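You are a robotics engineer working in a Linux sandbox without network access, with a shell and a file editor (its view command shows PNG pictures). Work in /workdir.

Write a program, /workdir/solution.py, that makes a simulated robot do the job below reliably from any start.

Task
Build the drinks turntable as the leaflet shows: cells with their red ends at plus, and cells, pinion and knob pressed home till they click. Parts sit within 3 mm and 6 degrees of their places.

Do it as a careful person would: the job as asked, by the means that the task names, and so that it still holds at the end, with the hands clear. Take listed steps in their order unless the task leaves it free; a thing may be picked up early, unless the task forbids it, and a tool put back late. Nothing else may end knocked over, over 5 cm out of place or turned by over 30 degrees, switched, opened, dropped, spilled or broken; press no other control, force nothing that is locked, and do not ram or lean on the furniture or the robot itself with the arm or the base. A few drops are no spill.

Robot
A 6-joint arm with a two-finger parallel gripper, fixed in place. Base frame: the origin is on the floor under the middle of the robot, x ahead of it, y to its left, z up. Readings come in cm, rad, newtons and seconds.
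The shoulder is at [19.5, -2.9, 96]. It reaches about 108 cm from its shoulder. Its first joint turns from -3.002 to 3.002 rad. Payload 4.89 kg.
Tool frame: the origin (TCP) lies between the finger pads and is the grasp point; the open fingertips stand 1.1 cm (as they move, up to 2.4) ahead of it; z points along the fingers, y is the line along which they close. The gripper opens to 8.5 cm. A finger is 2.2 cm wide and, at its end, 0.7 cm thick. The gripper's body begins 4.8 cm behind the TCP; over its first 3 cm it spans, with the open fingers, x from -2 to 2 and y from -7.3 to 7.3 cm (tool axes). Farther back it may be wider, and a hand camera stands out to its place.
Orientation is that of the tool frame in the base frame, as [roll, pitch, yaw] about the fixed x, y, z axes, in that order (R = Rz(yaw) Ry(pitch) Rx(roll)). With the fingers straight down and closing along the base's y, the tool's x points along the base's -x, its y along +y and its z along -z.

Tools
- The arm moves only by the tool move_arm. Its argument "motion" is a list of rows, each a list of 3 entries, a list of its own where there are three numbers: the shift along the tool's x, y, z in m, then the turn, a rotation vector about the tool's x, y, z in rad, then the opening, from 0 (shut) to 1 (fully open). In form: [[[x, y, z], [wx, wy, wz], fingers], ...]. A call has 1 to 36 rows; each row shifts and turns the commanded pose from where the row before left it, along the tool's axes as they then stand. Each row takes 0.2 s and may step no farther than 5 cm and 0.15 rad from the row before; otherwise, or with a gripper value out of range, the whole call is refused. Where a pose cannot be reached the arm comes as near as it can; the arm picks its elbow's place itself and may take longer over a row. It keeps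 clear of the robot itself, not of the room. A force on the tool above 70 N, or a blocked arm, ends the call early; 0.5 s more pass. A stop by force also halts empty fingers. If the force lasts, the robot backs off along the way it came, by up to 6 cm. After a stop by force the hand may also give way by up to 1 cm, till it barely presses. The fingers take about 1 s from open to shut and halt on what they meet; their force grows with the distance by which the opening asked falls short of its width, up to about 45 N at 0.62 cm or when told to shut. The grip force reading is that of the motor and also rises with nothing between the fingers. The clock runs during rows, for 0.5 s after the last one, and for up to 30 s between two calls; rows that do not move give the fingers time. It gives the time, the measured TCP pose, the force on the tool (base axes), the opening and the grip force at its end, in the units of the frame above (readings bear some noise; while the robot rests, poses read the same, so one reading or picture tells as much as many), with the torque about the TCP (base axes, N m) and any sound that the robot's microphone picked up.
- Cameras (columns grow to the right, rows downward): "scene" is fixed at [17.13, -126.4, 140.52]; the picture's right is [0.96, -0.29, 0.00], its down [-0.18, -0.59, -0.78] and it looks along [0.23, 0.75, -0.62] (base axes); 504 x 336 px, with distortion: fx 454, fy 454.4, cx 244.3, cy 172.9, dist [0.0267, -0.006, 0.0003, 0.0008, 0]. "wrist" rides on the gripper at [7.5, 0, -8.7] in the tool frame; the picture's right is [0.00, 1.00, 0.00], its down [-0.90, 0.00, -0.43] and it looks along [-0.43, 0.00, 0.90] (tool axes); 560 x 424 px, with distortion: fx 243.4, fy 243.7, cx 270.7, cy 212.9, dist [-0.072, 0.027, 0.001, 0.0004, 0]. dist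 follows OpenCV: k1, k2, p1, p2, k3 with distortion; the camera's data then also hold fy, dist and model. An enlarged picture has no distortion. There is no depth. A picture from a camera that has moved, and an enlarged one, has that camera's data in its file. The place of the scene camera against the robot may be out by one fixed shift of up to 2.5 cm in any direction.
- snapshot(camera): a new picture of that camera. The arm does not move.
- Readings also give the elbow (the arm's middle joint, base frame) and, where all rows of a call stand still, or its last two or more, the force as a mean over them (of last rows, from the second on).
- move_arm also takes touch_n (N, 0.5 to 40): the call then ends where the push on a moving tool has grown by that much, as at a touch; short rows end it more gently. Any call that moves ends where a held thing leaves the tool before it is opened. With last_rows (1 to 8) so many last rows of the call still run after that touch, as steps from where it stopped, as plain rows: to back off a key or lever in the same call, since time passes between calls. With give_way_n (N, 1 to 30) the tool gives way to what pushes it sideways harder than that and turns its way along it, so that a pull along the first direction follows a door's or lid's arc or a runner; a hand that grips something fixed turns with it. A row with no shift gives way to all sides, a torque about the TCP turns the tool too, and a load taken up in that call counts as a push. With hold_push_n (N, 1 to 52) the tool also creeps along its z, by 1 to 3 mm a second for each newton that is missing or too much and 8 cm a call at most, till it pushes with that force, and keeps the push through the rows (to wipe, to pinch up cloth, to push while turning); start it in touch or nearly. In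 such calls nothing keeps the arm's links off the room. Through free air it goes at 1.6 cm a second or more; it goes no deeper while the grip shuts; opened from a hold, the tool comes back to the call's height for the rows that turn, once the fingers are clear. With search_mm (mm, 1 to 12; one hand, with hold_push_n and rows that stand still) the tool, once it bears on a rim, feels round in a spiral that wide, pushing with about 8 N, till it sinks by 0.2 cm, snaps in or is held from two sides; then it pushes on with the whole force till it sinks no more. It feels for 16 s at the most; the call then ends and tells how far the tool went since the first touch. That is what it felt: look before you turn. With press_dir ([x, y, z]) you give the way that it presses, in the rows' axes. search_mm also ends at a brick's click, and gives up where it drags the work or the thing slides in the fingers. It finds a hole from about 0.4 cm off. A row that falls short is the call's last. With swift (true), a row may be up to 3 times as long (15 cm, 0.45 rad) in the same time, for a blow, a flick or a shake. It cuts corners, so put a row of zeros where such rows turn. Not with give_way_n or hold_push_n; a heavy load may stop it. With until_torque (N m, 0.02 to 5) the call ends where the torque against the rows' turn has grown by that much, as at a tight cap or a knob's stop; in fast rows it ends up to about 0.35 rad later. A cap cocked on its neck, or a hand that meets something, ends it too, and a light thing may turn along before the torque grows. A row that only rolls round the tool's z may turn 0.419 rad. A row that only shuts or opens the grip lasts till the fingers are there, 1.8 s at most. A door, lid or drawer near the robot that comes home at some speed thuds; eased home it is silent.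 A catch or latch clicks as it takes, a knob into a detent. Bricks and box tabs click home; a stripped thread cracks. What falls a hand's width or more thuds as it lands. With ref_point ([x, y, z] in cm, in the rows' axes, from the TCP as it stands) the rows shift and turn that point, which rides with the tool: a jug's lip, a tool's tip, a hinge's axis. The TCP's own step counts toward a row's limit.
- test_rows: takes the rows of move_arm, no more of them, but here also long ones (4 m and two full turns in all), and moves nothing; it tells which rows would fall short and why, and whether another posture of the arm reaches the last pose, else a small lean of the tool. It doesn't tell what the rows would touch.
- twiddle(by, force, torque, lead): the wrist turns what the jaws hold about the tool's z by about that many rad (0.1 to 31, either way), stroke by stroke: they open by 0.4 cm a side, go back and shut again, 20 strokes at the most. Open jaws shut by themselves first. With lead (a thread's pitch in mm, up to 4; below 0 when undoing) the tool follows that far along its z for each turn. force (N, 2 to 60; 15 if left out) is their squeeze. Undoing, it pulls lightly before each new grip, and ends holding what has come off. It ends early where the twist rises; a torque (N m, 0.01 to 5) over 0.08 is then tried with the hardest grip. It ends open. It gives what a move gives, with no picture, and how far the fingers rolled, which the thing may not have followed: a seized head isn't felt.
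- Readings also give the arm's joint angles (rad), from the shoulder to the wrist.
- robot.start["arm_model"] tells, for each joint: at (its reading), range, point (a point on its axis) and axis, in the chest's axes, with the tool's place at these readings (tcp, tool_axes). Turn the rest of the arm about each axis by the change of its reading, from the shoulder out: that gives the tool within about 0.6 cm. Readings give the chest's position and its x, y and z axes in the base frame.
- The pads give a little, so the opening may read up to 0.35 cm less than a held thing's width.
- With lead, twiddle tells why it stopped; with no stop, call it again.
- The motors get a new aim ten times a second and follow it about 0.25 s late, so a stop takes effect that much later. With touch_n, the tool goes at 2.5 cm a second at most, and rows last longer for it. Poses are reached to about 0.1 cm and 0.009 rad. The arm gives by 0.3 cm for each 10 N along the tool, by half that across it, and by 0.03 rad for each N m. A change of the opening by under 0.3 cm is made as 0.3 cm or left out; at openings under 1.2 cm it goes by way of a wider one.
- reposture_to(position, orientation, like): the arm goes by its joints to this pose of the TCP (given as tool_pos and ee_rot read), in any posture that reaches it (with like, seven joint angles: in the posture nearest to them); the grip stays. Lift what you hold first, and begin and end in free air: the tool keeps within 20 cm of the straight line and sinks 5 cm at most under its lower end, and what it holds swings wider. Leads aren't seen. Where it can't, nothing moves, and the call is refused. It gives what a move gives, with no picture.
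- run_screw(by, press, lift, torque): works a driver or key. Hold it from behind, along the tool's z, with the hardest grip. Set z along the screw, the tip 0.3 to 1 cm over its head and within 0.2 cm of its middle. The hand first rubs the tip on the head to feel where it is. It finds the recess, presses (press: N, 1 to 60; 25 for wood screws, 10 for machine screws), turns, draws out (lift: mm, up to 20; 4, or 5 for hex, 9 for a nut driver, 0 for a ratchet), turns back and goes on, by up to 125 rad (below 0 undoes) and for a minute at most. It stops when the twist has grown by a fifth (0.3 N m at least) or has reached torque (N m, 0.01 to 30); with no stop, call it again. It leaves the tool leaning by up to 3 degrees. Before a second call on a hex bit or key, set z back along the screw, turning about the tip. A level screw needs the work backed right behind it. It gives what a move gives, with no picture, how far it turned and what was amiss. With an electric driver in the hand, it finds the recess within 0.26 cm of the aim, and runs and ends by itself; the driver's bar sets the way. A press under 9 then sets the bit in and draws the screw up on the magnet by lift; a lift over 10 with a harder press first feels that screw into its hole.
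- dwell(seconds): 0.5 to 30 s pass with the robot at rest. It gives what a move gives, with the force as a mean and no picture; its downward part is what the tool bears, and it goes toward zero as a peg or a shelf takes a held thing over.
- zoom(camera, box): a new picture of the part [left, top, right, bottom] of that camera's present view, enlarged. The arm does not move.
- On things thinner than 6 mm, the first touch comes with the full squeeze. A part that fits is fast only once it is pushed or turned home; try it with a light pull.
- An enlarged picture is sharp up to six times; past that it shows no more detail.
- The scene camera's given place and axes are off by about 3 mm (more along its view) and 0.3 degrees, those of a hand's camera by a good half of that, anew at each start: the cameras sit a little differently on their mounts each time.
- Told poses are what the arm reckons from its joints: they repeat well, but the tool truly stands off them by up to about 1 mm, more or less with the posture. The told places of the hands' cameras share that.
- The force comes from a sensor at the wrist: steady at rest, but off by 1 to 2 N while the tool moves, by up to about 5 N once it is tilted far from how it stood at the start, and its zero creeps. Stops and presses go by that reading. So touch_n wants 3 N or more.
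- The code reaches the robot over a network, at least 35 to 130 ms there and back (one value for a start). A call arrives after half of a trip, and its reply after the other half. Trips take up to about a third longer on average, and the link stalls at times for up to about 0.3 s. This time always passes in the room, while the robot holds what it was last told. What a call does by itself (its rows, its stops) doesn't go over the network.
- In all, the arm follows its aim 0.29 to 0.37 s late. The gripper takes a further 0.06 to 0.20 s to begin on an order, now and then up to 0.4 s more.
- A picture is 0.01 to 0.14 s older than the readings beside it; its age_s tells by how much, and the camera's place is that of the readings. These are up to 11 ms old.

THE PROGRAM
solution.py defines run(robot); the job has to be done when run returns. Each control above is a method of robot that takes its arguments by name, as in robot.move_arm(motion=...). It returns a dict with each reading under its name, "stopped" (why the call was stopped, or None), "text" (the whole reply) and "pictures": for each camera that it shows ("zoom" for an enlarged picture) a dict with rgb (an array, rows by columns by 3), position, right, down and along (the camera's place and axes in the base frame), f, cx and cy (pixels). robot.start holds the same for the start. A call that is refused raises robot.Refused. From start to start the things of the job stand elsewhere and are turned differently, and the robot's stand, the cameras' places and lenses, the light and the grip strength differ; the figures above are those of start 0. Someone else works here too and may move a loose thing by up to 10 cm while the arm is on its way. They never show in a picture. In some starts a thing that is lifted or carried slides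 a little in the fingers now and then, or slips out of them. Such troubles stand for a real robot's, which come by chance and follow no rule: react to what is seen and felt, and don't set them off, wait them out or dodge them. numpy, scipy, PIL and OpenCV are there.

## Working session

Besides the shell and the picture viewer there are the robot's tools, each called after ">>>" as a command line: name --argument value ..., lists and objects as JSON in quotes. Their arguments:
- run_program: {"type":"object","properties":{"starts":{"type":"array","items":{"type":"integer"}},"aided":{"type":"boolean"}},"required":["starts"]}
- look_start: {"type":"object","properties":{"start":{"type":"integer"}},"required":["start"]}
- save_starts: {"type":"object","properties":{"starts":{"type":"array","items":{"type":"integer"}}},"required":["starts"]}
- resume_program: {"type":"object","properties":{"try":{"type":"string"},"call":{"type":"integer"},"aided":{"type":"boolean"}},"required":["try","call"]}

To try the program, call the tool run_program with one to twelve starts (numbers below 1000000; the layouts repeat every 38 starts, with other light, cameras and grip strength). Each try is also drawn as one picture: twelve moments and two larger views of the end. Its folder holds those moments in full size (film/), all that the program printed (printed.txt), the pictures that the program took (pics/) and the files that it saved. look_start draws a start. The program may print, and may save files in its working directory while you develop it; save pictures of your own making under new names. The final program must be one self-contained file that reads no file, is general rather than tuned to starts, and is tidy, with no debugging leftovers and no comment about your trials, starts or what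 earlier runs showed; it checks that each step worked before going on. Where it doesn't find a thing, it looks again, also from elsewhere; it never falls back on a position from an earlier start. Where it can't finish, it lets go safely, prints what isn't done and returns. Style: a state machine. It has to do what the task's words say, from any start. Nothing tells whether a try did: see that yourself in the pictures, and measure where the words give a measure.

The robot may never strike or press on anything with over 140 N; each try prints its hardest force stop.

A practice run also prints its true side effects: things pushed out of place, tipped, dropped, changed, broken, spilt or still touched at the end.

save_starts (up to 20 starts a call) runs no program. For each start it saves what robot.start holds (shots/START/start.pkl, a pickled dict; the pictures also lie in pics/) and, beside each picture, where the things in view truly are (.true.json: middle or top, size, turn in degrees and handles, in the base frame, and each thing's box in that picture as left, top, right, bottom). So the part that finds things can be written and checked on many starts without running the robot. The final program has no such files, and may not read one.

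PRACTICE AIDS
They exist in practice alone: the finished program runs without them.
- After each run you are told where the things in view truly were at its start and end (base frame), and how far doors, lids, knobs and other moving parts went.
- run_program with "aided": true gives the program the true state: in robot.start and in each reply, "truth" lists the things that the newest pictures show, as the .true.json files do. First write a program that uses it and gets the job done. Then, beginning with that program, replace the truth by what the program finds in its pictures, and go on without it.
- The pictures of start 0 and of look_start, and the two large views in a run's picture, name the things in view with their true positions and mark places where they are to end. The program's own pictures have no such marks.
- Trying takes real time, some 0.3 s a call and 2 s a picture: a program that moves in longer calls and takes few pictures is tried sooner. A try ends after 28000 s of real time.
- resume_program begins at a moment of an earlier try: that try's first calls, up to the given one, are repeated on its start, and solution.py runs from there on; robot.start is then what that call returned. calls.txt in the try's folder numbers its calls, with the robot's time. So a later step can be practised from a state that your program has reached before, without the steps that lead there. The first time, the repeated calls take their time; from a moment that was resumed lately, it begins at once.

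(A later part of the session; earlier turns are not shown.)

```bash
cd /workdir; sed -n 150,300p runs/019_start0/log.txt; cat src/c_view.py src/d_base.py
```

```text
 592.2 inserted 0.38 False
 605.0 seated platter [0.01 0.12 0.51] miss 0.06 tilt 2.6 0.5 924
 609.2 identify platter [ 53.7 -58.7  76.8] 0.64 (array([ 53.46, -58.93,  76.95]), 0.4, 447)
 609.2 !! platter, find part: the part is not where it was looked for
 622.1 seated platter [0.03 0.13 0.53] miss 0.08 tilt 2.0 0.51 923
 626.7 identify platter [ 53.7 -58.7  76.8] 0.64 (array([ 53.5 , -58.98,  76.95]), 0.42, 446)
 626.7 !! platter, find part: the part is not where it was looked for
 639.6 seated platter [-0.05 -0.07  1.01] miss 0.52 tilt 0.1 0.93 913
 643.1 identify knob [ 30.1 -63.4  74. ] 0.92 (array([ 30.19, -63.37,  73.84]), 0.95, 111)
 643.1 grasp 0.05 [ 30.2 -63.4  76.8] [ 0.  0. -1.] 3.7
 646.7 hover [ 30.23 -63.45  73.84] 0.59 [ 30.2  -63.35  73.97] [0. 0. 1.] 0.99
 654.0 down False [-0.04 -0.06  0.04]
 655.5 grip 2.35 44.7
 660.7 confirm [-0.105  0.087  0.   ] 0.5 102
 667.4 confirm [-0.018  0.012  0.   ] 0.69 102
 667.4 in hand [0.104 0.01  2.969] [-0.004  0.002 -1.   ] was [0.056 0.048 3.038] 0.93 71
 673.7 entry [ 0.08 -0.07  1.32] [ 0. -0. -1.]
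 676.0    gap 1.05 [-1.2  1.2  3.5] 3
 677.1    gap 1.00 [-1.8  2.1  5.2] 3
 680.5    gap 0.21 [-3.   0.9  0.8] 3
 681.6    gap 0.14 [-0.8  0.4  2.4] 3
 682.8    gap 0.13 [-1.3  1.1  5.9] 3
 683.9    gap 0.13 [-1.6  2.5 10.8] 3
 685.0    gap 0.13 [-1.8  3.2 12.6] 3
 686.2    gap 0.12 [-2.4  4.5 16.9] 3
 687.3    gap 0.12 [-3.3  2.7 21. ] 3
 688.5    gap 0.09 [-1.   2.6 26.6] 3
 689.6 inserted 0.09 False
 705.8    gap 0.05 [-0.8  1.3  4.4] 3
 706.9    gap 0.05 [-0.9  1.4  6.8] 3
 708.0    gap 0.04 [-0.7  2.1 10.9] 3
 709.2    gap 0.03 [-1.5  1.4 14.5] 3
 710.3    gap 0.03 [-0.2  1.1 18.4] 3
 711.4    gap 0.01 [-0.5  2.9 24.4] 3
 712.6    gap -0.08 [-3.1  5.7 28. ] 4
 713.7 pressed -0.08 True
 722.6 seated knob [ -0.04 -12.05  -0.04] miss 0.07 tilt 0.3 1.0 222
 724.2 !! The turntable is built.
# ---------------------------------------------------------------- pictures

DARK_LEVEL = 25


class View:
    """A picture with its camera's pose and lens."""

    def __init__(self, picture):
        self.rgb = np.ascontiguousarray(picture['rgb'])
        axes = np.column_stack([picture[k] for k in ('right', 'down', 'along')])
        self.told = Pose(picture['position'], Rotation.from_matrix(axes).as_matrix())
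        self.camera = self.told
        self.tool = None
        self.opening = FULL_OPENING
        self.cast = np.zeros(3, np.float32)
        self.focal = np.array([picture['f'], picture.get('fy', picture['f'])], float)
        self.centre = np.array([picture['cx'], picture['cy']], float)
        self.dist = np.array(picture.get('dist', np.zeros(5)), float)
        self.size = np.array(self.rgb.shape[1::-1])

    def project(self, points):
        """Pixels of points in the base frame; far outside the picture for those out of view."""
        q = (np.asarray(points, float) - self.camera.p) @ self.camera.R
        depth = np.maximum(q[..., 2], 1e-3)
        x, y = q[..., 0] / depth, q[..., 1] / depth
        if self.dist.any():
            k1, k2, p1, p2, k3 = self.dist
            r2 = np.minimum(x * x + y * y, 3.0)
            scale = 1 + r2 * (k1 + r2 * (k2 + r2 * k3))
            x, y = (x * scale + 2 * p1 * x * y + p2 * (r2 + 2 * x * x),
                    y * scale + p1 * (r2 + 2 * y * y) + 2 * p2 * x * y)
        return np.stack([x, y], -1) * self.focal + self.centre

    def inside(self, pixels, margin=0):
        return np.all((pixels >= margin) & (pixels <= self.size - 1 - margin), axis=-1)

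    def rays(self, pixels):
        """The directions in which pixels look, in base axes."""
        pixels = np.asarray(pixels, float)
        lens = np.array([[self.focal[0], 0, self.centre[0]], [0, self.focal[1], self.centre[1]], [0, 0, 1]])
        xy = cv2.undistortPoints(pixels.reshape(-1, 1, 2), lens, self.dist).reshape(pixels.shape)
        return np.concatenate([xy, np.ones_like(xy[..., :1])], axis=-1) @ self.camera.R.T

    def on_plane(self, pixels, z):
        """The points at height z that pixels show."""
        rays = self.rays(pixels)
        return self.camera.p + rays * (z - self.camera.p[2]) / np.minimum(rays[..., 2:], -1e-3)

    def sample(self, pixels, image=None):
        """The image's values at an array (rows, columns, 2) of pixels."""
        pixels = np.clip(pixels, -1e4, 1e4).astype(np.float32)
        return cv2.remap(self.rgb if image is None else image, pixels[..., 0], pixels[..., 1],
                         cv2.INTER_LINEAR, borderMode=cv2.BORDER_REPLICATE)

    def shrunk(self, factor):
        small = copy.copy(self)
        for cached in ('smooth', 'tones', 'brightness'):
            vars(small).pop(cached, None)
        small.rgb = cv2.resize(self.rgb, None, fx=1 / factor, fy=1 / factor, interpolation=cv2.INTER_AREA)
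        small.focal, small.centre = self.focal / factor, (self.centre + 0.5) / factor - 0.5
        small.size = np.array(small.rgb.shape[1::-1])
        return small

    def colours(self, points):
        """The colours at an array (rows, columns, 3) of points: logarithms, without the cast."""
        return np.log(self.sample(self.project(points)).astype(np.float32) + 10) - self.cast

    def scale_at(self, point):
        """Pixels to the centimetre at a point."""
        return self.focal[0] / max((point - self.camera.p) @ self.camera.axis, 1e-3)

    def smooth(self):
        return cv2.GaussianBlur(self.rgb.astype(np.float32), (0, 0), 0.8)

    def tones(self):
        """Colours on a scale on which an edge weighs much the same in light and in shade."""
        return np.log(self.smooth + DARK_LEVEL)

    def brightness(self):
        return self.tones.mean(axis=2)

    def behind_fingers(self, points):
        """Which of the points the hand hides from its own camera."""
        if self.tool is None:
            return np.zeros(np.shape(points)[:-1], bool)
        to_tool = self.tool.inverse()
        eye = to_tool(self.camera.p)
        rays = to_tool(points) - eye
        rays[np.abs(rays) < 1e-9] = 1e-9
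        hidden = np.zeros(rays.shape[:-1], bool)
        for low, high in hand_boxes(self.opening):
            a, b = (low - eye) / rays, (high - eye) / rays
            enter, leave = np.minimum(a, b).max(axis=-1), np.maximum(a, b).min(axis=-1)
            hidden |= (enter < leave) & (enter < 1) & (leave > 0)
        return hidden


# ---------------------------------------------------------------- fitting outlines to edges

EDGE_STEP = 0.5
EDGE_CONTRAST = 0.012


def polygon_outline(corners, spacing, trim=0.0):
    """Points and tangents along a chain of corners, without the last bit at each corner."""
    points, tangents = [], []
    for a, b in zip(corners[:-1], corners[1:]):
        a, b = np.array(a, float), np.array(b, float)
        length = np.linalg.norm(b - a) - 2 * trim
        count = max(1, round(length / spacing))
        direction = unit(b - a)
        points.append(a + direction * (trim + (np.arange(count)[:, None] + 0.5) * length / count))
        tangents.append(np.tile(direction, (count, 1)))
    return np.vstack(points), np.vstack(tangents)


def circle_outline(radius, z, spacing):
    count = int(np.clip(2 * np.pi * radius / spacing, 12, 160))
    a = (np.arange(count) + 0.5) * 2 * np.pi / count
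    return (np.column_stack([radius * np.cos(a), radius * np.sin(a), np.full(count, z)]),
            np.column_stack([-np.sin(a), np.cos(a), np.zeros(count)]))


def joined(outlines):
    return tuple(np.vstack(column) for column in zip(*outlines))


def edge_strengths(view, pixels, normals, reach):
    """The strength of the edges met on a line across each outline point, and their offsets."""
    steps = np.arange(-reach - 1, reach + 1.01, EDGE_STEP)
    line = pixels[:, None] + normals[:, None] * steps[:, None]
    along = normals[:, None, ::-1] * [1, -1]
    profile = sum(view.sample(line + k * along, view.smooth) for k in (-1.2, 0, 1.2)) / 3
    profile /= profile.mean(axis=1, keepdims=True) + DARK_LEVEL
    change = np.sqrt(np.mean((profile[:, 2:] - profile[:, :-2]) ** 2, axis=2)) / (2 * EDGE_STEP)
    return change, steps[1:-1]


def nearest_edges(view, pixels, normals, reach):
    """For each outline point the offset of the edge that suits it best, and that edge's weight."""
    change, steps = edge_strengths(view, pixels, normals, reach)
    left, middle, right = change[:, :-2], change[:, 1:-1], change[:, 2:]
    clear = np.where((middle >= left) & (middle > right), middle / (middle + 3 * EDGE_CONTRAST), 0)
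    best = np.argmax(clear * np.exp(-0.5 * (steps[1:-1] / (0.8 * reach)) ** 2), axis=1)
    rows = np.arange(len(pixels))
    a, b, c = left[rows, best], middle[rows, best], right[rows, best]
    between = np.clip(0.5 * (a - c) / np.minimum(a - 2 * b + c, -1e-9), -0.5, 0.5)
    return steps[1:-1][best] + EDGE_STEP * between, np.where(b > EDGE_CONTRAST, clear[rows, best], 0)


def drawn(view, pose, points, tangents):
    """An outline in the picture: the points that lie in it, their pixels and their normals."""
    pixels = view.project(pose(points))
    ahead = view.project(pose(points + 0.01 * tangents)) - pixels
    keep = view.inside(pixels, 3) & (np.linalg.norm(ahead, axis=1) > 1e-6)
    keep &= ~view.behind_fingers(pose(points))
    return points[keep], pixels[keep], unit(ahead[keep])[:, ::-1] * [1, -1]


def nudged(pose, motion):
    """A pose after a small shift and a small turn about its own place, in base axes."""
    return Pose(pose.p + motion[:3], turn(motion[3:]) @ pose.R)


def freedoms(shifts=(), turns=()):
    """The small motions that a fit may use, as rows of a shift and a turn."""
    return np.array([[*s, 0, 0, 0] for s in shifts] + [[0, 0, 0, *t] for t in turns], float)


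@dataclass
class Fit:
    pose: Pose
    support: float
    count: int


def fit_outline(views, outline, pose, free, reaches, tight=1.0):
    """Moves a pose along its freedoms until outline(view, pose) lies on the views' edges.

    The support is the share of the outline that ends within tight pixels of an edge.
    """
    support, count = 0.0, 0
    for reach in reaches:
        rates, offsets, weights = [], [], []
        for view in views:
            points, pixels, normals = drawn(view, pose, *outline(view, pose))
            if len(points) == 0:
                continue
            offset, weight = nearest_edges(view, pixels, normals, reach)
            moved = [view.project(nudged(pose, 1e-4 * f)(points)) - pixels for f in free]
            rates.append(np.einsum('fnk,nk->nf', np.array(moved), normals) / 1e-4)
            offsets.append(offset)
            weights.append(weight)
        if sum(map(len, offsets)) < 12:
            return Fit(pose, 0.0, 0)
        rates, offsets, weights = np.vstack(rates), np.concatenate(offsets), np.concatenate(weights)
        step = np.zeros(len(free))
        for spread in max(0.2 * reach, 0.5) * np.array([3, 2, 1.4, 1, 1, 1]):
            w = weights / (1 + ((offsets - rates @ step) / spread) ** 2) ** 2
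            normal = rates.T @ (rates * w[:, None])
            damping = 1e-3 * np.diag(np.diag(normal)) + 10 * np.eye(len(free))
            step = np.linalg.solve(normal + damping, rates.T @ (w * offsets))
        pose = nudged(pose, step @ free)
        count = len(offsets)
        support = float(np.mean((np.abs(offsets - rates @ step) < tight) & (weights > 0)))
    return Fit(pose, support, count)


def edge_maps(view, blur):
    """For each of eight directions, how clearly an edge runs across it at each pixel."""
    tones = cv2.GaussianBlur(view.tones, (0, 0), blur)
    gx, gy = cv2.Sobel(tones, -1, 1, 0) / 8, cv2.Sobel(tones, -1, 0, 1) / 8
    strengths = np.array([np.sqrt(np.mean((gx * np.cos(a) + gy * np.sin(a)) ** 2, axis=2))
                          for a in np.arange(8, dtype=np.float32) * np.float32(np.pi / 8)])
    crosswise = np.roll(strengths, 4, axis=0)
    return (strengths - crosswise) / (strengths + crosswise + 0.06 / np.hypot(blur, 1))


def slide_outline(view, outline, poses, slack):
    """Slides each pose up to slack cm sideways till its outline meets edges; the best come first."""
    view = view.shrunk(max(1.0, view.scale_at(poses[0].p) / 20))
    reach = int(slack * view.scale_at(poses[0].p)) + 1
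    maps = np.pad(edge_maps(view, 1.2), ((0, 0), (reach, reach), (reach, reach)))
    results = []
    for pose in poses:
        _, pixels, normals = drawn(view, pose, *outline(view, pose))
        directions = np.round(np.arctan2(normals[:, 1], normals[:, 0]) * 8 / np.pi).astype(int) % 8
        total = np.zeros((2 * reach + 1, 2 * reach + 1), np.float32)
        for (u, v), direction in zip(np.round(pixels).astype(int), directions):
            total += maps[direction, v:v + 2 * reach + 1, u:u + 2 * reach + 1]
        row, column = np.unravel_index(np.argmax(total), total.shape)
        pixel = view.project(pose.p) + [column - reach, row - reach]
        results.append((float(total.max()) / (len(pixels) + 10), Pose(view.on_plane(pixel, pose.p[2]), pose.R)))
    return [pose for _, pose in sorted(results, key=lambda item: -item[0])]
# ---------------------------------------------------------------- the turntable's base
# Its frame: the origin is the middle of the deck, x points to the plus marks, -y along the tab.

DECK_HEIGHT = 2.8
DECK_RADIUS = 9.0
TAB_HALF_WIDTH = 2.6
TAB_END = 14.2
MARK_X, MARK_Y = 2.08, 6.71
KNOB_SEAT = np.array([0, -12.0, 0])
SHIFTING = freedoms(np.eye(3)[:2])
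SLIDING = freedoms(np.eye(3)[:2], [UP])
STANDING = freedoms(np.eye(3), [UP])


def flat_pose(p, heading):
    return Pose(p, turn(heading * UP))


@functools.cache
def marks_outline():
    long, short = 0.52, 0.135
    arm = np.array([[short, -short, 0], [long, -short, 0], [long, short, 0], [short, short, 0]])
    plus = joined(polygon_outline(arm @ turn(k * np.pi / 2 * UP).T, 0.08, 0.06) for k in range(4))
    minus = polygon_outline([[-0.51, -0.125, 0], [0.51, -0.125, 0], [0.51, 0.125, 0],
                             [-0.51, 0.125, 0], [-0.51, -0.125, 0]], 0.08, 0.06)
    return joined((points + [side * MARK_X, end * MARK_Y, 0], tangents)
                  for side, (points, tangents) in ((1, plus), (-1, minus)) for end in (1, -1))


def silhouette(view, pose, points, tangents):
    """Edges of the base against the table: its foot on the camera's side, its top beyond."""
    facing = np.sum(np.cross(tangents, UP) * (pose.inverse()(view.camera.p) - points), axis=1) > 0
    return points + np.where(facing, -DECK_HEIGHT + 0.05, -0.1)[:, None] * UP, tangents


def tab_silhouette(view, pose):
    w = TAB_HALF_WIDTH
    corners = [[-w, -9.5, 0], [-w, -TAB_END, 0], [w, -TAB_END, 0], [w, -9.5, 0]]
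    return silhouette(view, pose, *polygon_outline(corners, 0.2, 0.5))


def base_silhouette(view, pose):
    points, tangents = circle_outline(DECK_RADIUS - 0.03, 0, 0.5)
    beside_tab = (points[:, 1] > 0) | (np.abs(points[:, 0]) > TAB_HALF_WIDTH + 0.8)
    return joined([silhouette(view, pose, points[beside_tab], tangents[beside_tab]), tab_silhouette(view, pose)])


@functools.cache
def base_points():
    """Points on the tops of the deck, the tab and all that stands on them."""
    def top(x0, x1, y0, y1, z, spacing=0.3):
        x, y = np.meshgrid(*(np.linspace(a, b, int((b - a) / spacing) + 2) for a, b in ((x0, x1), (y0, y1))))
        return np.column_stack([x.ravel(), y.ravel(), np.full(x.size, z)])

    deck = top(-9, 9, -9, 9, 0, 0.7)
    tops = [deck[np.hypot(deck[:, 0], deck[:, 1]) < DECK_RADIUS],
            top(-TAB_HALF_WIDTH, TAB_HALF_WIDTH, -TAB_END, -8.5, 0, 0.7)]
    holder = np.vstack([top(1.6, 2.2, 3.65, 5.75, 1.1), top(2.6, 2.8, 4.2, 5.2, 1.65)])
    tops += [holder * [x, y, 1] for x in (1, -1) for y in (1, -1)]
    fork = np.vstack([top(5.67, 6.02, -0.73, 0.73, 2.07), top(7.56, 7.91, -0.73, 0.73, 2.07)])
    tops += [fork @ turn((heading + np.pi / 4) * UP).T for heading in headings(4)]
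    shafts = ((0, 0, 0.39, 1.92), (3.5, 0, 0.3, 1.4), (6, 0, 0.25, 1.18), (0, -12, 0.3, 1.08))
    return np.vstack(tops + [top(x - r, x + r, y - r, y + r, z) for x, y, r, z in shafts])


def grid(centre, half, spacing):
    """Points (rows, columns, 3) on a level square round a centre."""
    steps = np.arange(-half, half + spacing / 2, spacing)
    x, y = np.meshgrid(steps, steps, indexing='ij')
    return np.asarray(centre, float) + np.stack([x, y, np.zeros_like(x)], -1)


def strongest(points, scores, apart, count):
    """The best-scoring points that lie at least a given distance apart."""
    scores, picked = scores.copy(), []
    while len(picked) < count and len(scores) and scores.max() > 0:
        best = np.argmax(scores)
        picked.append((points[best], float(scores[best])))
        scores[np.linalg.norm(points[:, :2] - points[best, :2], axis=1) < apart] = 0
    return picked


def dark_disc_scores(view, centres, radius, height, margin):
    """How well a dark disc whose top lies at each of the centres stands out from its ground."""
    scores = np.zeros(len(centres))
    normals = np.array([level(a) for a in headings(32)])
    seen = np.nonzero(view.inside(view.project(centres)))[0]
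    for part in np.array_split(seen, len(seen) // 8000 + 1) if len(seen) else []:
        c = centres[part, None]
        facing = np.sum((view.camera.p - c) * normals, axis=2) > radius
        drop = facing[..., None] * height * UP
        outer = view.project(c - drop + normals * (radius + margin))
        inner = view.project(c - drop + normals * (radius - margin))
        ground = view.sample(outer, view.brightness)
        step = np.minimum(ground - view.sample(inner, view.brightness),
                          ground - view.sample(view.project(c + normals * 0.7 * radius), view.brightness))
        scores[part] = np.mean(np.clip(step / 0.4, -0.5, 1) * view.inside(outer), axis=1)
    return scores


def tab_heading(view, centre):
    """The base's heading from where its dark tab sticks out, and how clearly it does."""
    axes = np.array([turn(heading * UP) for heading in headings(180)])

    def tone(xs, ys):
        points = np.array([[x, y, 0] for x in xs for y in ys])
        return view.sample(view.project(centre + np.einsum('hij,nj->hni', axes, points)), view.brightness)

    tab = np.quantile(tone((-2, -1, 1, 2), (-10, -11, -12.5, -13.5)), 0.8, axis=1)
    beside = np.mean(tone((-6, -4.5, -3.4, 3.4, 4.5, 6), (-10.5, -12, -13.5)), axis=1)
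    best = np.argmax(beside - tab)
    return headings(180)[best], float((beside - tab)[best])


def base_candidates(view, centres, spacing):
    """Rough poses of the base in a picture, the likeliest first."""
    scores = dark_disc_scores(view, centres, DECK_RADIUS, DECK_HEIGHT, max(0.5, 0.8 * spacing))
    found = []
    for centre, score in strongest(centres, scores, 8, 5):
        heading, clearness = tab_heading(view, centre)
        if score > 0.35:
            found.append((score + np.clip(clearness, 0, 0.4), flat_pose(centre, heading)))
    return [pose for _, pose in sorted(found, key=lambda item: -item[0])]


def fit_marks(view, pose):
    """The base's exact pose from the plus and minus marks on its deck."""
    reach = 0.2 * view.scale_at(pose.p)
    points, tangents = marks_outline()
    inner = points - 0.09 * np.cross(tangents, UP)
    outer = points + 0.15 * np.cross(tangents, UP)
    red = view.tones[..., 0]
    shifts = grid([0, 0, 0], 0.6, 0.06).reshape(-1, 1, 3)
    best = (-np.inf, pose)
    for spin in np.radians(np.arange(-4, 4.1, 0.5)):
        guess = nudged(pose, np.r_[0, 0, 0, spin * UP])
        step = (view.sample(view.project(guess(inner[::3]) + shifts), red)
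                - view.sample(view.project(guess(outer[::3]) + shifts), red))
        scores = np.clip(step, -0.25, 0.25).mean(axis=1)
        if scores.max() > best[0]:
            best = (scores.max(), guess.shifted(shifts[scores.argmax(), 0]))
    return fit_outline([view], lambda *_: (points, tangents), best[1], STANDING,
                       [reach, 0.6 * reach, 2.0, 2.0])


def fit_tab(view, pose):
    """The base's pose from the outline of its tab, for when the platter hides the marks."""
    tab = pose(KNOB_SEAT)
    guesses = [pose.turned(spin * UP, tab) for spin in np.arange(-0.15, 0.16, 0.03)]
    pose = slide_outline(view, tab_silhouette, guesses, 1.5)[0]
    scale = view.scale_at(tab)
    return fit_outline([view], tab_silhouette, pose, SLIDING, [0.2 * scale, 0.12 * scale, 4, 4], 0.06 * scale)
```

```bash
cd /workdir; cat src/e_shapes.py src/f_eyes.py src/g_finder.py
```

```text
# ---------------------------------------------------------------- the loose parts' shapes


class Shape:
    """A solid turned about its z axis.

    profile: (radius, z) from bottom to top. lines: the circles that show as lines on it.
    teeth: their count, root radius, tip radius and height, for a gear.
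    """

    def __init__(self, profile, lines, teeth=None, spacing=0.1):
        self.profile = np.array(profile, float)
        self.lines = lines
        self.teeth = teeth
        self.spacing = spacing
        self.radius = teeth[2] if teeth else self.profile[:, 0].max()
        self.bottom, self.top = self.profile[0, 1], self.profile[-1, 1]
        self.middle = np.array([0, 0, (self.bottom + self.top) / 2])
        self.size = float(np.hypot(self.radius, (self.top - self.bottom) / 2))

    def points(self):
        """Points on the solid's surface."""
        spacing = 4 * self.spacing
        corners = np.insert(self.profile, 1, 0, axis=1)
        rings = np.vstack([polygon_outline(corners, spacing)[0], corners])
        rims = [(self.radius, 0, self.teeth[3])] if self.teeth else []
        return np.vstack([circle_outline(r, z, spacing)[0] for r, _, z in [*rings, *rims]])

    def hides(self, points, eye):
        """Which of the points the solid hides from the eye; all in its own frame."""
        steps = np.geomspace(0.05, 2 * self.size, 28)[:, None, None]
        way = points + steps * unit(eye - points)
        heights = self.profile[:, 1] + 1e-4 * np.arange(len(self.profile))
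        radius = np.interp(way[..., 2], heights, self.profile[:, 0], left=0, right=0)
        within = (way[..., 2] > self.bottom + 0.01) & (way[..., 2] < self.top - 0.01)
        return np.any(within & (np.hypot(way[..., 0], way[..., 1]) < radius - 0.012), axis=0)

    def silhouette(self, eye):
        """The lines along which the solid's surface turns away from the eye."""
        a, b = self.profile[:-1], self.profile[1:]
        normals = unit((b - a)[:, ::-1] * [1, -1])
        far, heading = np.hypot(*eye[:2]), heading_of(eye)
        pieces = []
        for (r0, z0), (r1, z1), (out, up) in zip(a, b, normals):
            toothed = self.teeth and z1 <= self.teeth[3]
            cosine = (out * r0 - up * (eye[2] - z0)) / max(out * far, 1e-6)
            if abs(cosine) < 1 and np.hypot(r1 - r0, z1 - z0) > 0.3 and not toothed:
                for side in (1, -1):
                    radial = level(heading + side * np.arccos(cosine))
                    pieces.append(polygon_outline([r0 * radial + z0 * UP, r1 * radial + z1 * UP], self.spacing))
        for (r, z), before, after in zip(b[:-1], normals[:-1], normals[1:]):
            if (r, z) not in self.lines and not (self.teeth and z <= self.teeth[3]):
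                points, tangents = circle_outline(r, z, self.spacing)
                reach = np.column_stack([points[:, :2] @ eye[:2] / r - r, np.full(len(points), eye[2] - z)])
                edge = (reach @ before) * (reach @ after) < 0
                pieces.append((points[edge], tangents[edge]))
        return pieces

    def teeth_outline(self):
        count, root, tip, height = self.teeth
        gap = root * turn(2 * np.pi / count * UP)[:, 0] + turn(2 * np.pi / count * UP) @ [0, -0.075, height]
        tooth = [polygon_outline([[root, -0.075, height], [tip, -0.04, height], [tip, 0.04, height],
                                  [root, 0.075, height], gap], 1.0),
                 polygon_outline([[tip, -0.04, 0], [tip, 0.04, 0]], 1.0)]
        points, tangents = joined(tooth)
        turns = [turn(k * 2 * np.pi / count * UP) for k in range(count)]
        return joined((points @ t.T, tangents @ t.T) for t in turns)

    def outline(self, view, pose, teeth=True):
        """The visible lines of the solid, as points and tangents in its own frame."""
        eye = pose.inverse()(view.camera.p)
        pieces = self.silhouette(eye) + [circle_outline(r, z, self.spacing) for r, z in self.lines]
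        if self.teeth and teeth:
            points, tangents = self.teeth_outline
            facing = np.sum(unit(points[:, :2]) * unit(eye - points)[:, :2], axis=1)
            near_face = (points[:, 2] > 0) == (eye[2] > 0)
            shown = near_face | (facing > 0.25)
            pieces.append((points[shown], tangents[shown]))
        points, tangents = joined(pieces)
        shown = ~self.hides(points, eye)
        return points[shown], tangents[shown]

    def plain_outline(self, view, pose):
        return self.outline(view, pose, teeth=False)


class Dish(Shape):
    """A flat cylinder with a thin rim round a sunken mat."""

    def __init__(self, radius, height, inner, mat):
        super().__init__([(0, 0), (radius, 0), (radius, height), (0, height)],
                         [(radius, height), (inner, height)], spacing=0.3)
        self.inner, self.mat = inner, mat

    def outline(self, view, pose, teeth=True):
        eye = pose.inverse()(view.camera.p)
        points, tangents = circle_outline(*self.mat, self.spacing)
        at_rim = points + (eye - points) * (self.top - self.mat[1]) / max(eye[2] - self.mat[1], 0.1)
        shown = np.hypot(at_rim[:, 0], at_rim[:, 1]) < self.inner - 0.1
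        return joined([super().outline(view, pose), (points[shown], tangents[shown])])


def gear_shape(count, hub, height, bore):
    root, tip, face, bevel = 0.05 * count - 0.1, 0.05 * count + 0.088, 0.8, 0.15
    top = [(hub, height - bevel), (hub - bevel, height)]
    return Shape([(0, 0), (root, 0), (root, face), (hub, face), *top, (0, height)],
                 [*top, (bore, height), (hub, face), (bore, 0)], (count, root, tip, face))


PINION_SHAPE = gear_shape(22, 0.70, 2.0, 0.28)
BLUE_SHAPE = gear_shape(28, 0.75, 2.0, 0.33)
LARGE_SHAPE = gear_shape(42, 1.00, 2.5, 0.435)
KNOB_SHAPE = Shape([(0, 0), (1.18, 0), (1.2, 0.03), (1.2, 1.83), (1.188, 1.876), (1.135, 1.955),
                    (1.088, 1.987), (1.0, 2.0), (0, 2.0)], [])
CELL_SHAPE = Shape([(0, -2.51), (0.66, -2.51), (0.727, -2.44), (0.727, 2.35), (0.7, 2.385), (0.25, 2.385),
                    (0.25, 2.52), (0, 2.52)], [(0.727, 0.93), (0.25, 2.52)])
ROLLER_SHAPE = Shape([(0, -1.3), (0.3, -1.3), (0.3, -0.65), (0.95, -0.65), (1.05, -0.55), (1.05, 0.55),
                      (0.95, 0.65), (0.3, 0.65), (0.3, 1.3), (0, 1.3)], [])
PLATTER_SHAPE = Dish(9.0, 3.2, 8.665, (7.94, 2.04))
KNOB_SHAFT_SHAPE = Shape([(0, -0.04), (0.3, -0.04), (0.3, 0.98), (0.2, 1.08), (0, 1.08)], [(0.2, 1.08)],
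                         spacing=0.05)


def fit_shape(views, shape, pose, free, slack):
    """Fits a shape that lies within about slack cm of the pose."""
    scale = views[-1].scale_at(pose.p)
    tight = max(1.0, scale * (0.015 if len(views) == 1 else 0.04))
    fine = max(3, 1.5 * tight)
    coarse = [r for r in slack * scale * np.array([1, 0.6, 0.35]) if r > fine] + [fine]
    pose = fit_outline(views, shape.plain_outline, pose, free, coarse).pose
    if shape.teeth:
        pose = best_tooth_phase(views[-1], shape, pose)
        free = np.vstack([free, freedoms(turns=[pose.axis])])
    return fit_outline(views, shape.outline, pose, free, [fine] * 3 + [max(2, 1.3 * tight)], tight)


def best_tooth_phase(view, shape, pose):
    def score(turned):
        _, pixels, normals = drawn(view, turned, *shape.outline(view, turned))
        if len(pixels) == 0:
            return 0
        strength = edge_strengths(view, pixels, normals, 1.5)[0].max(axis=1)
        return np.mean(strength / (strength + 3 * EDGE_CONTRAST))

    pitch = 2 * np.pi / shape.teeth[0]
    return max((Pose(pose.p, pose.R @ turn(k * pitch * UP)) for k in np.arange(-0.5, 0.5, 1 / 12)), key=score)
# ---------------------------------------------------------------- the hand's camera

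FREE_SIGHT = 0.18


class Eyes:
    """Aims the hand's camera, takes pictures and learns how the camera really sits.

    The camera's told pose is the tool's pose, then the mount, then a drift in base axes.
    """

    def __init__(self, robot, arm):
        self.robot, self.arm = robot, arm
        self.lens = robot.start['pictures']['wrist']
        self.mount = arm.pose.inverse() @ View(self.lens).told
        self.drift = Pose(np.zeros(3))
        self.seat = self.mount
        self.cast = np.zeros(3, np.float32)
        self.pairs = []

    def seated(self, view):
        """Gives a view its tool pose and its camera's true pose."""
        view.tool = Pose(view.told.p - self.drift.p, self.drift.R.T @ view.told.R) @ self.mount.inverse()
        view.camera = view.tool @ self.seat
        return view

    def taken(self, picture):
        view = View(picture)
        view.opening, view.cast = self.arm.opening, self.cast
        self.pairs.append((self.arm.pose, view.told))
        return self.seated(view)

    def viewpoint(self, target, distance, swivel=0.0, slant=0.0, aside=FREE_SIGHT):
        """A tool pose within reach from which the camera sees the target clear of the fingers.

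        The camera lies swivel rad round from the robot's side and looks down at aside + slant.
        """
        kinematics = self.arm.kinematics
        axes = hand_down(kinematics.towards_robot(target) + swivel, -slant)
        sight = axes @ [-np.sin(aside), 0, np.cos(aside)]
        return kinematics.leaned(Pose(target - distance * sight - axes @ self.seat.p, axes), target, 1.2)

    def whole(self):
        return self.taken(self.robot.snapshot(camera='wrist')['pictures']['wrist'])

    def enlarged(self, target, radius):
        """An enlarged picture that holds a ball round the target."""
        frame = View(self.lens)
        frame.camera = self.arm.pose @ self.seat
        sideways = frame.camera.R.T[:2]
        corners = frame.project(target + radius * np.vstack([sideways, -sideways]))
        share = np.clip(np.max(np.ptp(corners, axis=0) / frame.size), 1 / 6, 0.98)
        half = share * frame.size / 2
        middle = np.clip((corners.min(axis=0) + corners.max(axis=0)) / 2, half, frame.size - half)
        box = [float(v) for v in (*(middle - half), *(middle + half))]
        return self.taken(self.robot.zoom(camera='wrist', box=box)['pictures']['zoom'])

    def learn_drift(self):
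        """Splits the told camera poses seen so far into a mount and a drift."""
        def unpack(x):
            return self.mount @ Pose(x[:3], turn(x[3:6])), Pose(x[6:9], turn(x[9:]))

        def misses(x):
            mount, drift = unpack(x)
            rows = [x[6:9] / 0.3, x[9:] / 0.01]
            for tool, told in self.pairs:
                camera = tool @ mount
                rows += [(camera.p + drift.p - told.p) / 0.015,
                         rotvec_of(drift.R @ camera.R @ told.R.T) / 0.0005]
            return np.concatenate(rows)

        self.mount, self.drift = unpack(least_squares(misses, np.zeros(12), loss='soft_l1').x)

    def learn_cast(self, view, base):
        """Takes the base's deck for grey."""
        deck = np.median((view.colours(base(grid([0, 0, 0], 5, 0.5))) + view.cast).reshape(-1, 3), axis=0)
        self.cast = deck - deck.mean()

    def calibrate(self, sightings):
        """Finds the camera's true seat from several (view, base pose) of the base at rest.

        Returns the base's pose and how many pixels the marks miss their edges by.
        """
        data = []
        for view, pose in sightings:
            points, pixels, normals = drawn(view, pose, *marks_outline())
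            offsets, weights = nearest_edges(view, pixels, normals, 2.0)
            good = weights > 0
            data.append((view, points[good], (pixels + normals * offsets[:, None])[good], normals[good]))
        self.learn_drift()
        self.learn_cast(*sightings[0])

        def adopt(x):
            self.seat = self.mount @ Pose(x[:3], turn(x[3:6]))
            return nudged(sightings[0][1], x[6:] @ STANDING)

        def misses(x):
            base = adopt(x)
            rows = [x[:3] / 0.2, x[3:6] / 0.004]
            for view, points, pixels, normals in data:
                rows.append(np.sum((self.seated(view).project(base(points)) - pixels) * normals, axis=1) / 3)
            return np.concatenate(rows)

        solved = least_squares(misses, np.zeros(10), x_scale=[1] * 3 + [0.02] * 3 + [1] * 3 + [0.05])
        return adopt(solved.x), 3 * float(np.sqrt(np.mean(solved.fun[6:] ** 2)))
# ---------------------------------------------------------------- finding parts by colour

MAP_STEP = 0.2
RED = (5, 16, 0.35)
ORANGE = (52, 11, 0.42)
BRASS = (75, 13, 0.25)
GEAR_BLUE = (228, 16, 0.25)
CELL_BLUE = (212, 16, 0.25)


def tints(tones):
    """Red over green and green over blue."""
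    return tones[..., :2] - tones[..., 1:]


def colour_share(tint, colour):
    """How well tints match a colour, given as its hue, the hue's spread and its least strength."""
    hue, spread, least = colour
    off = np.degrees(wrap(np.arctan2(tint[..., 1], tint[..., 0]) - np.radians(hue)))
    return np.clip((np.linalg.norm(tint, axis=-1) - least) / 0.2, 0, 1) * np.exp(-0.5 * (off / spread) ** 4)


def ring_mean(image, inner, outer):
    steps = MAP_STEP * np.arange(-int(outer / MAP_STEP), int(outer / MAP_STEP) + 1)
    radius = np.hypot(*np.meshgrid(steps, steps))
    kernel = ((radius >= inner) & (radius <= outer)).astype(np.float32)
    return cv2.filter2D(image.astype(np.float32), -1, kernel / kernel.sum())


class TableMap:
    """A picture laid out flat on a square of the table, with a score for each kind of part."""

    def __init__(self, view, centre, half, slopes):
        self.view = view
        self.points = grid(centre, half, MAP_STEP)
        coarse = self.points[::4, ::4] + UP
        clear = view.inside(view.project(coarse), 4) & ~view.behind_fingers(coarse)
        clear &= unit(view.camera.p - coarse)[..., 2] > 0.55
        for slope in slopes:
            clear &= ~slope.hides(coarse, view.camera.p)
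        clear = cv2.erode(clear.astype(np.uint8), np.ones((3, 3), np.uint8))
        self.seen = np.kron(clear, np.ones((4, 4)))[:len(self.points), :len(self.points)] > 0
        self.tint = tints(self.tones_at(1.1))

    def tones_at(self, height):
        return self.view.colours(self.points + height * UP)

    def spot(self, colour, inner, outer):
        share = colour_share(self.tint, colour)
        return ring_mean(share, 0, inner) - ring_mean(share, outer, outer + 0.8)

    def knob(self):
        return self.spot(RED, 1.15, 1.7) - 4 * ring_mean(colour_share(self.tint, CELL_BLUE), 0, 1.8)

    def blue_gear(self):
        return self.spot(GEAR_BLUE, 1.3, 1.9) - 2 * ring_mean(colour_share(self.tint, RED), 0, 2.2)

    def pinion(self):
        return self.spot(BRASS, 1.05, 1.6)

    def roller(self):
        return self.spot(ORANGE, 0.7, 1.6)

    def cell(self):
        """Red beside blue; the score peaks at the cell's middle."""
        red, blue = (ring_mean(colour_share(self.tint, c), 0, 0.5) for c in (RED, CELL_BLUE))
        best = np.zeros_like(red)
        for heading in headings(36):
            def at(image, along):
                return np.roll(image, np.round(-along * level(heading)[:2] / MAP_STEP).astype(int), (0, 1))

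            parts = [at(red, 1.7), at(blue, 0.2), at(blue, -1.8)]
            best = np.maximum(best, 0.5 * (np.min(parts, axis=0) + np.mean(parts, axis=0)))
        return best

    def large_gear(self):
        """A dark bore in a cream disc that is lighter and warmer than its ground."""
        top, disc = self.tones_at(2.5).mean(axis=2), self.tones_at(0.8)
        bore = ring_mean(top, 0.55, 0.9) - ring_mean(top, 0, 0.3)
        cream = disc.mean(axis=2) + 2 * np.minimum(tints(disc)[..., 1], 0.1)
        step = ring_mean(cream, 1.3, 1.9) - ring_mean(cream, 2.3, 2.9)
        plain = np.linalg.norm(ring_mean(tints(disc), 0, 1.9), axis=2) < 0.2
        return plain * np.sqrt(np.clip(bore / 0.6, 0, 1) * np.clip(step / 0.3, 0, 1))

    def platter(self):
        """A dark mat inside a lighter ring."""
        light = self.tones_at(2.0).mean(axis=2)
        dark = np.clip((np.median(light[self.seen]) - light) / 0.9, 0, 1) if self.seen.any() else 0 * light
        return ring_mean(dark, 6.8, 7.6) - ring_mean(dark, 8.1, 8.6) / 2 - ring_mean(dark, 9.5, 10.5) / 2


def spots(maps, scorer, apart, least):
    """The places (point, score) where the maps agree on a part, the likeliest first."""
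    views = sum(m.seen.astype(float) for m in maps)
    scores = sum(scorer(m) * m.seen for m in maps) / np.maximum(views, 1)
    scores = cv2.GaussianBlur(scores, (0, 0), 1.0).ravel()
    keep = scores > least
    return strongest(maps[0].points.reshape(-1, 3)[keep], scores[keep], apart, 10)


def redness_ahead(view, pose):
    """Above zero where a cell at this pose shows red at its front end and blue at its back."""
    steps = np.linspace(1.2, 2.1, 5)[:, None] * pose.axis
    beside = np.linspace(-0.4, 0.4, 5)[:, None, None] * np.cross(pose.axis, unit(view.camera.p - pose.p))
    front, back = (tints(view.colours(pose.p + side * steps + beside))[..., 0] for side in (1, -1))
    return min(front.mean(), -back.mean())
```

```bash
cd /workdir; cat src/h_room.py src/i_parts.py; cat dev_tail.py devtools.py mkcore.sh
```

```text
# ---------------------------------------------------------------- what stands in the hand's way


def raised_points(view, others, table):
    """Points above the table, from the corners of one picture matched in pictures beside it."""
    corners = cv2.goodFeaturesToTrack(view.brightness, 900, 0.02, 4)
    if corners is None:
        return np.zeros((0, 3))
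    steps = np.arange(-4, 5)
    patches = corners + np.stack(np.meshgrid(steps, steps), -1).reshape(-1, 2)

    def pattern(picture, pixels):
        values = picture.sample(pixels, picture.brightness)
        values -= values.mean(axis=1, keepdims=True)
        return values / (np.linalg.norm(values, axis=1, keepdims=True) + 0.01)

    own = pattern(view, patches)
    ground = view.on_plane(patches, table) - view.camera.p
    depth = view.camera.p[2] - table
    shares = 1 / np.linspace(0.92, depth / max(depth - 27, 10), 70)
    match = np.array([np.min([np.sum(own * pattern(other, other.project(view.camera.p + share * ground)), axis=1)
                              for other in others], axis=0) for share in shares])
    best = match.argmax(axis=0)
    rival = np.where(np.abs(np.arange(len(shares))[:, None] - best) > 4, match, 0).max(axis=0)
    points = view.camera.p + shares[best, None] * ground.mean(axis=1)
    sure = (match.max(axis=0) > 0.85) & (match.max(axis=0) > rival + 0.15) & ~view.behind_fingers(points)
    return points[sure & (points[:, 2] > table + 1.5)]


class Slope:
    """A leaning sheet, such as a leaflet, that stands on the table."""

    def __init__(self, points, table):
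        middle = points.mean(axis=0)
        normal = np.linalg.svd(points - middle, full_matrices=False)[2][2]
        normal *= np.sign(normal[2])
        along = unit(np.cross(UP, normal))
        upward = np.cross(normal, along)
        self.frame = Pose(middle - upward * (middle[2] - table) / upward[2],
                          np.column_stack([along, upward, normal]))
        local = self.frame.inverse()(points)
        self.low = np.array([local[:, 0].min() - 3.5, 0])
        self.high = np.array([local[:, 0].max() + 3.5, max(local[:, 1].max() + 3, 33)])

    def points(self):
        x, y = np.meshgrid(*(np.linspace(a, b, int(b - a) + 1) for a, b in zip(self.low, self.high)))
        return self.frame(np.column_stack([x.ravel(), y.ravel(), np.zeros(x.size)]))

    def hides(self, points, eye):
        points, eye = self.frame.inverse()(points), self.frame.inverse()(eye)
        behind = points[..., 2] * eye[2] < 0
        met = eye + (points - eye) * eye[2] / np.where(behind, eye[2] - points[..., 2], 1)[..., None]
        return behind & np.all((met[..., :2] > self.low + [3.5, 0]) & (met[..., :2] < self.high - [3.5, 0]), axis=-1)


def find_slopes(points, table):
    """The leaning sheets among raised points."""
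    chance = np.random.default_rng(0)
    slopes = []
    while len(points) >= 30:
        a, b, c = points[chance.integers(len(points), size=(3, 400))]
        normals = np.cross(b - a, c - a)
        normals /= np.linalg.norm(normals, axis=1, keepdims=True) + 1e-9
        on = np.abs(normals @ points.T - np.sum(normals * a, axis=1, keepdims=True)) < 0.6
        on = max(on * ((np.abs(normals[:, 2:]) > 0.2) & (np.abs(normals[:, 2:]) < 0.85)), key=np.sum)
        if on.sum() < 30:
            break
        near = np.linalg.norm(points[on, None] - points[on], axis=2) < 12
        groups = connected_components(near, directed=False)[1]
        sheet = points[on][groups == np.bincount(groups).argmax()]
        if len(sheet) >= 30:
            slopes.append(Slope(sheet, table))
        points = points[~on]
    return slopes


CAMERA_AND_WRIST = np.array([[[3, -3, -15], [11, 3, -7]], [[-5, -5, -32], [5, 5, -16]]], float)


def with_margin(points, margin):
    return np.column_stack([points, np.full(len(points), margin)])


def clearance(things, tool, opening, load=None):
    """The least gap between the hand and things (x, y, z, margin).

    load: the shape of what the hand holds and its pose in the hand, if that counts too.
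    """
    things = things[np.hypot(*(things[:, :2] - tool.p[:2]).T) < 24]
    if len(things) == 0:
        return np.inf
    points = tool.inverse()(things[:, :3])
    boxes = np.vstack([hand_boxes(opening), CAMERA_AND_WRIST])
    gaps = np.maximum(boxes[:, :1] - points, points - boxes[:, 1:]).max(axis=2).min(axis=0)
    if load:
        shape, held = load
        x, y, z = held.inverse()(points).T
        gaps = np.minimum(gaps, np.max([np.hypot(x, y) - shape.radius, shape.bottom - z, z - shape.top], axis=0))
    return float(np.min(gaps - things[:, 3]))
# ---------------------------------------------------------------- the kinds of part and their seats

LEANS = (0, 0.1, -0.1, 0.2, -0.2)


@dataclass(eq=False)
class Kind:
    """A kind of part.

    width: its thickness between the fingers. tips: where on it the fingertips go.
    entry: how far above its seat it first meets the base. catch: from how far above
    its seat it may need a push. clicks: whether it has to be pressed home.
    """

    name: str
    shape: Shape
    scorer: object
    width: float
    tips: float
    entry: float
    catch: float = 0.3
    clicks: bool = False
    pace = 4.0

    def holds(self, opening):
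        return self.width - min(0.45, 0.6 * self.width) < opening < self.width + 0.3

    def tool_at(self, tips, axes):
        return Pose(tips - axes[:, 2] * tip_reach(self.width), axes)

    def aligned(self, axes, held, seat):
        """The tool pose, with axes near the given ones, that puts the held part in the seat."""
        axis = axes @ held.axis
        axes = turn(swing(axis, seat.axis * np.sign(axis @ seat.axis))) @ axes
        return Pose(seat.p - axes @ held.p, axes)

    def held_by(self, grasp, part):
        """The part's pose in the hand once the fingers have shut."""
        return grasp.inverse() @ part

    def right_way_round(self, view, pose):
        return True


class Standing(Kind):
    """Stands on its foot and goes onto an upright shaft."""

    def guesses(self, ground):
        return [Pose(ground)]

    def grasps(self, part):
        for heading, pitch in itertools.product(headings(24), LEANS):
            tips = part.p + part.axis * (self.tips + FINGER_HALF_WIDTH * abs(pitch))
            yield self.tool_at(tips, turn(swing(UP, part.axis)) @ hand_down(heading, pitch))

    def places(self, held, seat):
        return [self.aligned(hand_down(heading), held, seat) for heading in headings(24)]


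class Rimmed(Standing):
    """A wide dish that is pinched by its rim, with one fingertip down on its floor."""

    pace = 1.5

    def grasps(self, part):
        radius = self.shape.radius - self.width / 2
        for heading, side, lean in itertools.product(headings(36), (1, -1), np.arange(0, 0.2, 0.03)):
            axes = turn(swing(UP, part.axis) + lean * level(heading + np.pi / 2)) @ hand_down(heading + side * np.pi / 2)
            yield self.tool_at(part.p + turn(swing(UP, part.axis)) @ (radius * level(heading) + self.tips * UP), axes)

    def held_by(self, grasp, part):
        tips = grasp([0, 0, tip_reach(self.width)])
        return grasp.inverse() @ part.turned(swing(part.axis, -grasp.axis), tips)


class Lying(Kind):
    """Lies on its side and is pinched across its middle."""

    offsets = (0, 0.35, -0.35)
    directions = (1, -1)

    def guesses(self, ground):
        centre = ground + (self.shape.radius + 0.3) * UP
        return [along_axis(centre, level(heading)) for heading in headings(48)[:48 // len(self.directions)]]

    def grasps(self, part):
        for side, roll, pitch, offset in itertools.product((1, -1), LEANS, LEANS, self.offsets):
            x = side * part.axis
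            axes = hand_down(heading_of(x), np.arcsin(x[2])) @ turn([roll, 0, 0]) @ turn([0, pitch, 0])
            yield self.tool_at(part.p + offset * part.axis + self.tips * axes[:, 2], axes)

    def places(self, held, seat):
        side = np.sign(held.axis[0])
        return [self.aligned(hand_down(heading_of(side * direction * seat.axis)), held, seat)
                .turned(roll * seat.axis, seat.p) for direction in self.directions for roll in LEANS]


class Polarised(Lying):
    """A cell, which goes in only one way round."""

    offsets = (0,)
    directions = (1,)

    def right_way_round(self, view, pose):
        return redness_ahead(view, pose) > 0.05


CELL = Polarised('cell', CELL_SHAPE, TableMap.cell, width=1.45, tips=0.45, entry=1.35, catch=0.85, clicks=True)
PINION = Standing('brass pinion', PINION_SHAPE, TableMap.pinion, width=1.4, tips=1.0, entry=1.2, catch=0.45,
                  clicks=True)
BLUE_GEAR = Standing('blue gear', BLUE_SHAPE, TableMap.blue_gear, width=1.5, tips=1.0, entry=1.4)
LARGE_GEAR = Standing('large gear', LARGE_SHAPE, TableMap.large_gear, width=2.0, tips=1.1, entry=1.95)
ROLLER = Lying('roller', ROLLER_SHAPE, TableMap.roller, width=2.1, tips=0.55, entry=1.55)
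PLATTER = Rimmed('platter', PLATTER_SHAPE, TableMap.platter, width=0.34, tips=2.0, entry=2.4, catch=1.0)
KNOB = Standing('knob', KNOB_SHAPE, TableMap.knob, width=2.4, tips=0.6, entry=1.1, catch=0.45, clicks=True)
KINDS = (CELL, PINION, BLUE_GEAR, LARGE_GEAR, ROLLER, PLATTER, KNOB)


@dataclass(eq=False)
class Step:
    """One part to be fitted. The seat, and the pose in which it was seen there, are in the base's frame."""

    kind: Kind
    seat: Pose
    clicked: bool = False
    seen: Pose = None
    setbacks: int = 0


def leaflet_steps():
    return ([Step(CELL, along_axis([0, y, 1.05], [1, 0, 0])) for y in (4.7, -4.7)]
            + [Step(PINION, Pose([6.0, 0, 0])), Step(BLUE_GEAR, Pose([3.5, 0, 0])), Step(LARGE_GEAR, Pose([0, 0, 0]))]
            + [Step(ROLLER, along_axis(6.8 * level(h) + 1.6 * UP, level(h))) for h in headings(4) + np.pi / 4]
            + [Step(PLATTER, Pose([0, 0, 0.5])), Step(KNOB, Pose(KNOB_SEAT))])


@dataclass(eq=False)
class Spot:
    """Where a loose part seems to lie, and how surely."""

    kind: Kind
    pose: Pose
    score: float


def loose_parts(maps, kinds):
    found = []
    for kind in kinds:
        for ground, score in spots(maps, kind.scorer, max(2.2, kind.shape.radius), 0.25):
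            guesses = kind.guesses(ground)
            if kind is CELL:
                guesses.sort(key=lambda pose: -sum(max(redness_ahead(m.view, pose), 0) for m in maps))
            found.append(Spot(kind, guesses[0], score))
    return found


def meshing_turn(gear, pose, mate, mate_pose):
    """The least turn about the upright that brings a gear's teeth between those of its mate."""
    line = heading_of(pose.p - mate_pose.p)
    phase = (mate_pose.heading - line) * mate.teeth[0] + (pose.heading - line - np.pi) * gear.teeth[0]
    return wrap(np.pi - phase) / gear.teeth[0]


# ---- development only
import pickle as _pickle, time as _time
_LOG = open('log.txt', 'w'); _KEEP = []; _B = []
def log(*a):
    import builtins
    builtins.print('%6.1f' % (_B[0].arm.reading['time_s'] if _B else 0), *a, file=_LOG, flush=True)
_print = print
def print(*a):
    _print(*a); log('!!', *a)
def _cv(x):
    if isinstance(x, View): return ('View', {k: _cv(v) for k, v in x.__dict__.items() if k not in ('tones', 'brightness', 'smooth')})
    if isinstance(x, Pose): return ('Pose', x.p, x.R)
    if isinstance(x, dict): return {k: _cv(v) for k, v in x.items()}
    if isinstance(x, (list, tuple)): return [_cv(v) for v in x]
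    return x
def keep(*a): _KEEP.append(_cv(list(a)))
def run(robot):
    b = Builder(robot); _B.append(b)
    try: b.run()
    finally: _pickle.dump(_KEEP, open('save.pkl', 'wb'))
from core import *
import pickle,json
def start(i): return pickle.load(open(f'/workdir/shots/{i}/start.pkl','rb'))
def truth(i):
    T={};seen=set()
    for c in ('scene','wrist'):
        for t in json.load(open(f'/workdir/shots/{i%38}/pics/000_{c}.true.json'))['things']:
            k=(t['name'],tuple(t['centre']))
            if k not in seen: seen.add(k); T.setdefault(t['name'],[]).append(t)
    return T
def truebase(i):
    b=truth(i)['turntable base'][0]; y=np.radians(b['yaw']); B=flat_pose(np.array(b['centre'])+2.6*level(y+np.pi/2),y); B.p[2]=76.8; return B
def overlay(view,pose,outline,k=1,im=None,col=(0,255,0)):
    if im is None: im=cv2.resize(view.rgb,None,fx=k,fy=k,interpolation=cv2.INTER_CUBIC)
    for u in view.project(pose(outline[0])):
        if np.abs(u).max()<5000: cv2.circle(im,(int(((u[0]+.5)*k-.5)*16),int(((u[1]+.5)*k-.5)*16)),10,col,-1,cv2.LINE_AA,4)
    return im

def load(path):
    def cv(x):
        if isinstance(x,tuple) and x[0]=='View':
            v=View.__new__(View); v.__dict__.update(cv(x[1])); return v
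        if isinstance(x,tuple) and x[0]=='Pose': return Pose(x[1],x[2])
        if isinstance(x,dict): return {k:cv(v) for k,v in x.items()}
        if isinstance(x,list): return [cv(v) for v in x]
        return x
    return cv(pickle.load(open(path,'rb')))
from mont import mont
cd /workdir; python3 - <<'P'
import glob
open('core.py','w').write('\n\n'.join(open(f).read().strip('\n')+'\n' for f in ['src/head.py']+sorted(glob.glob('src/[a-y]_*.py'))))
P
```

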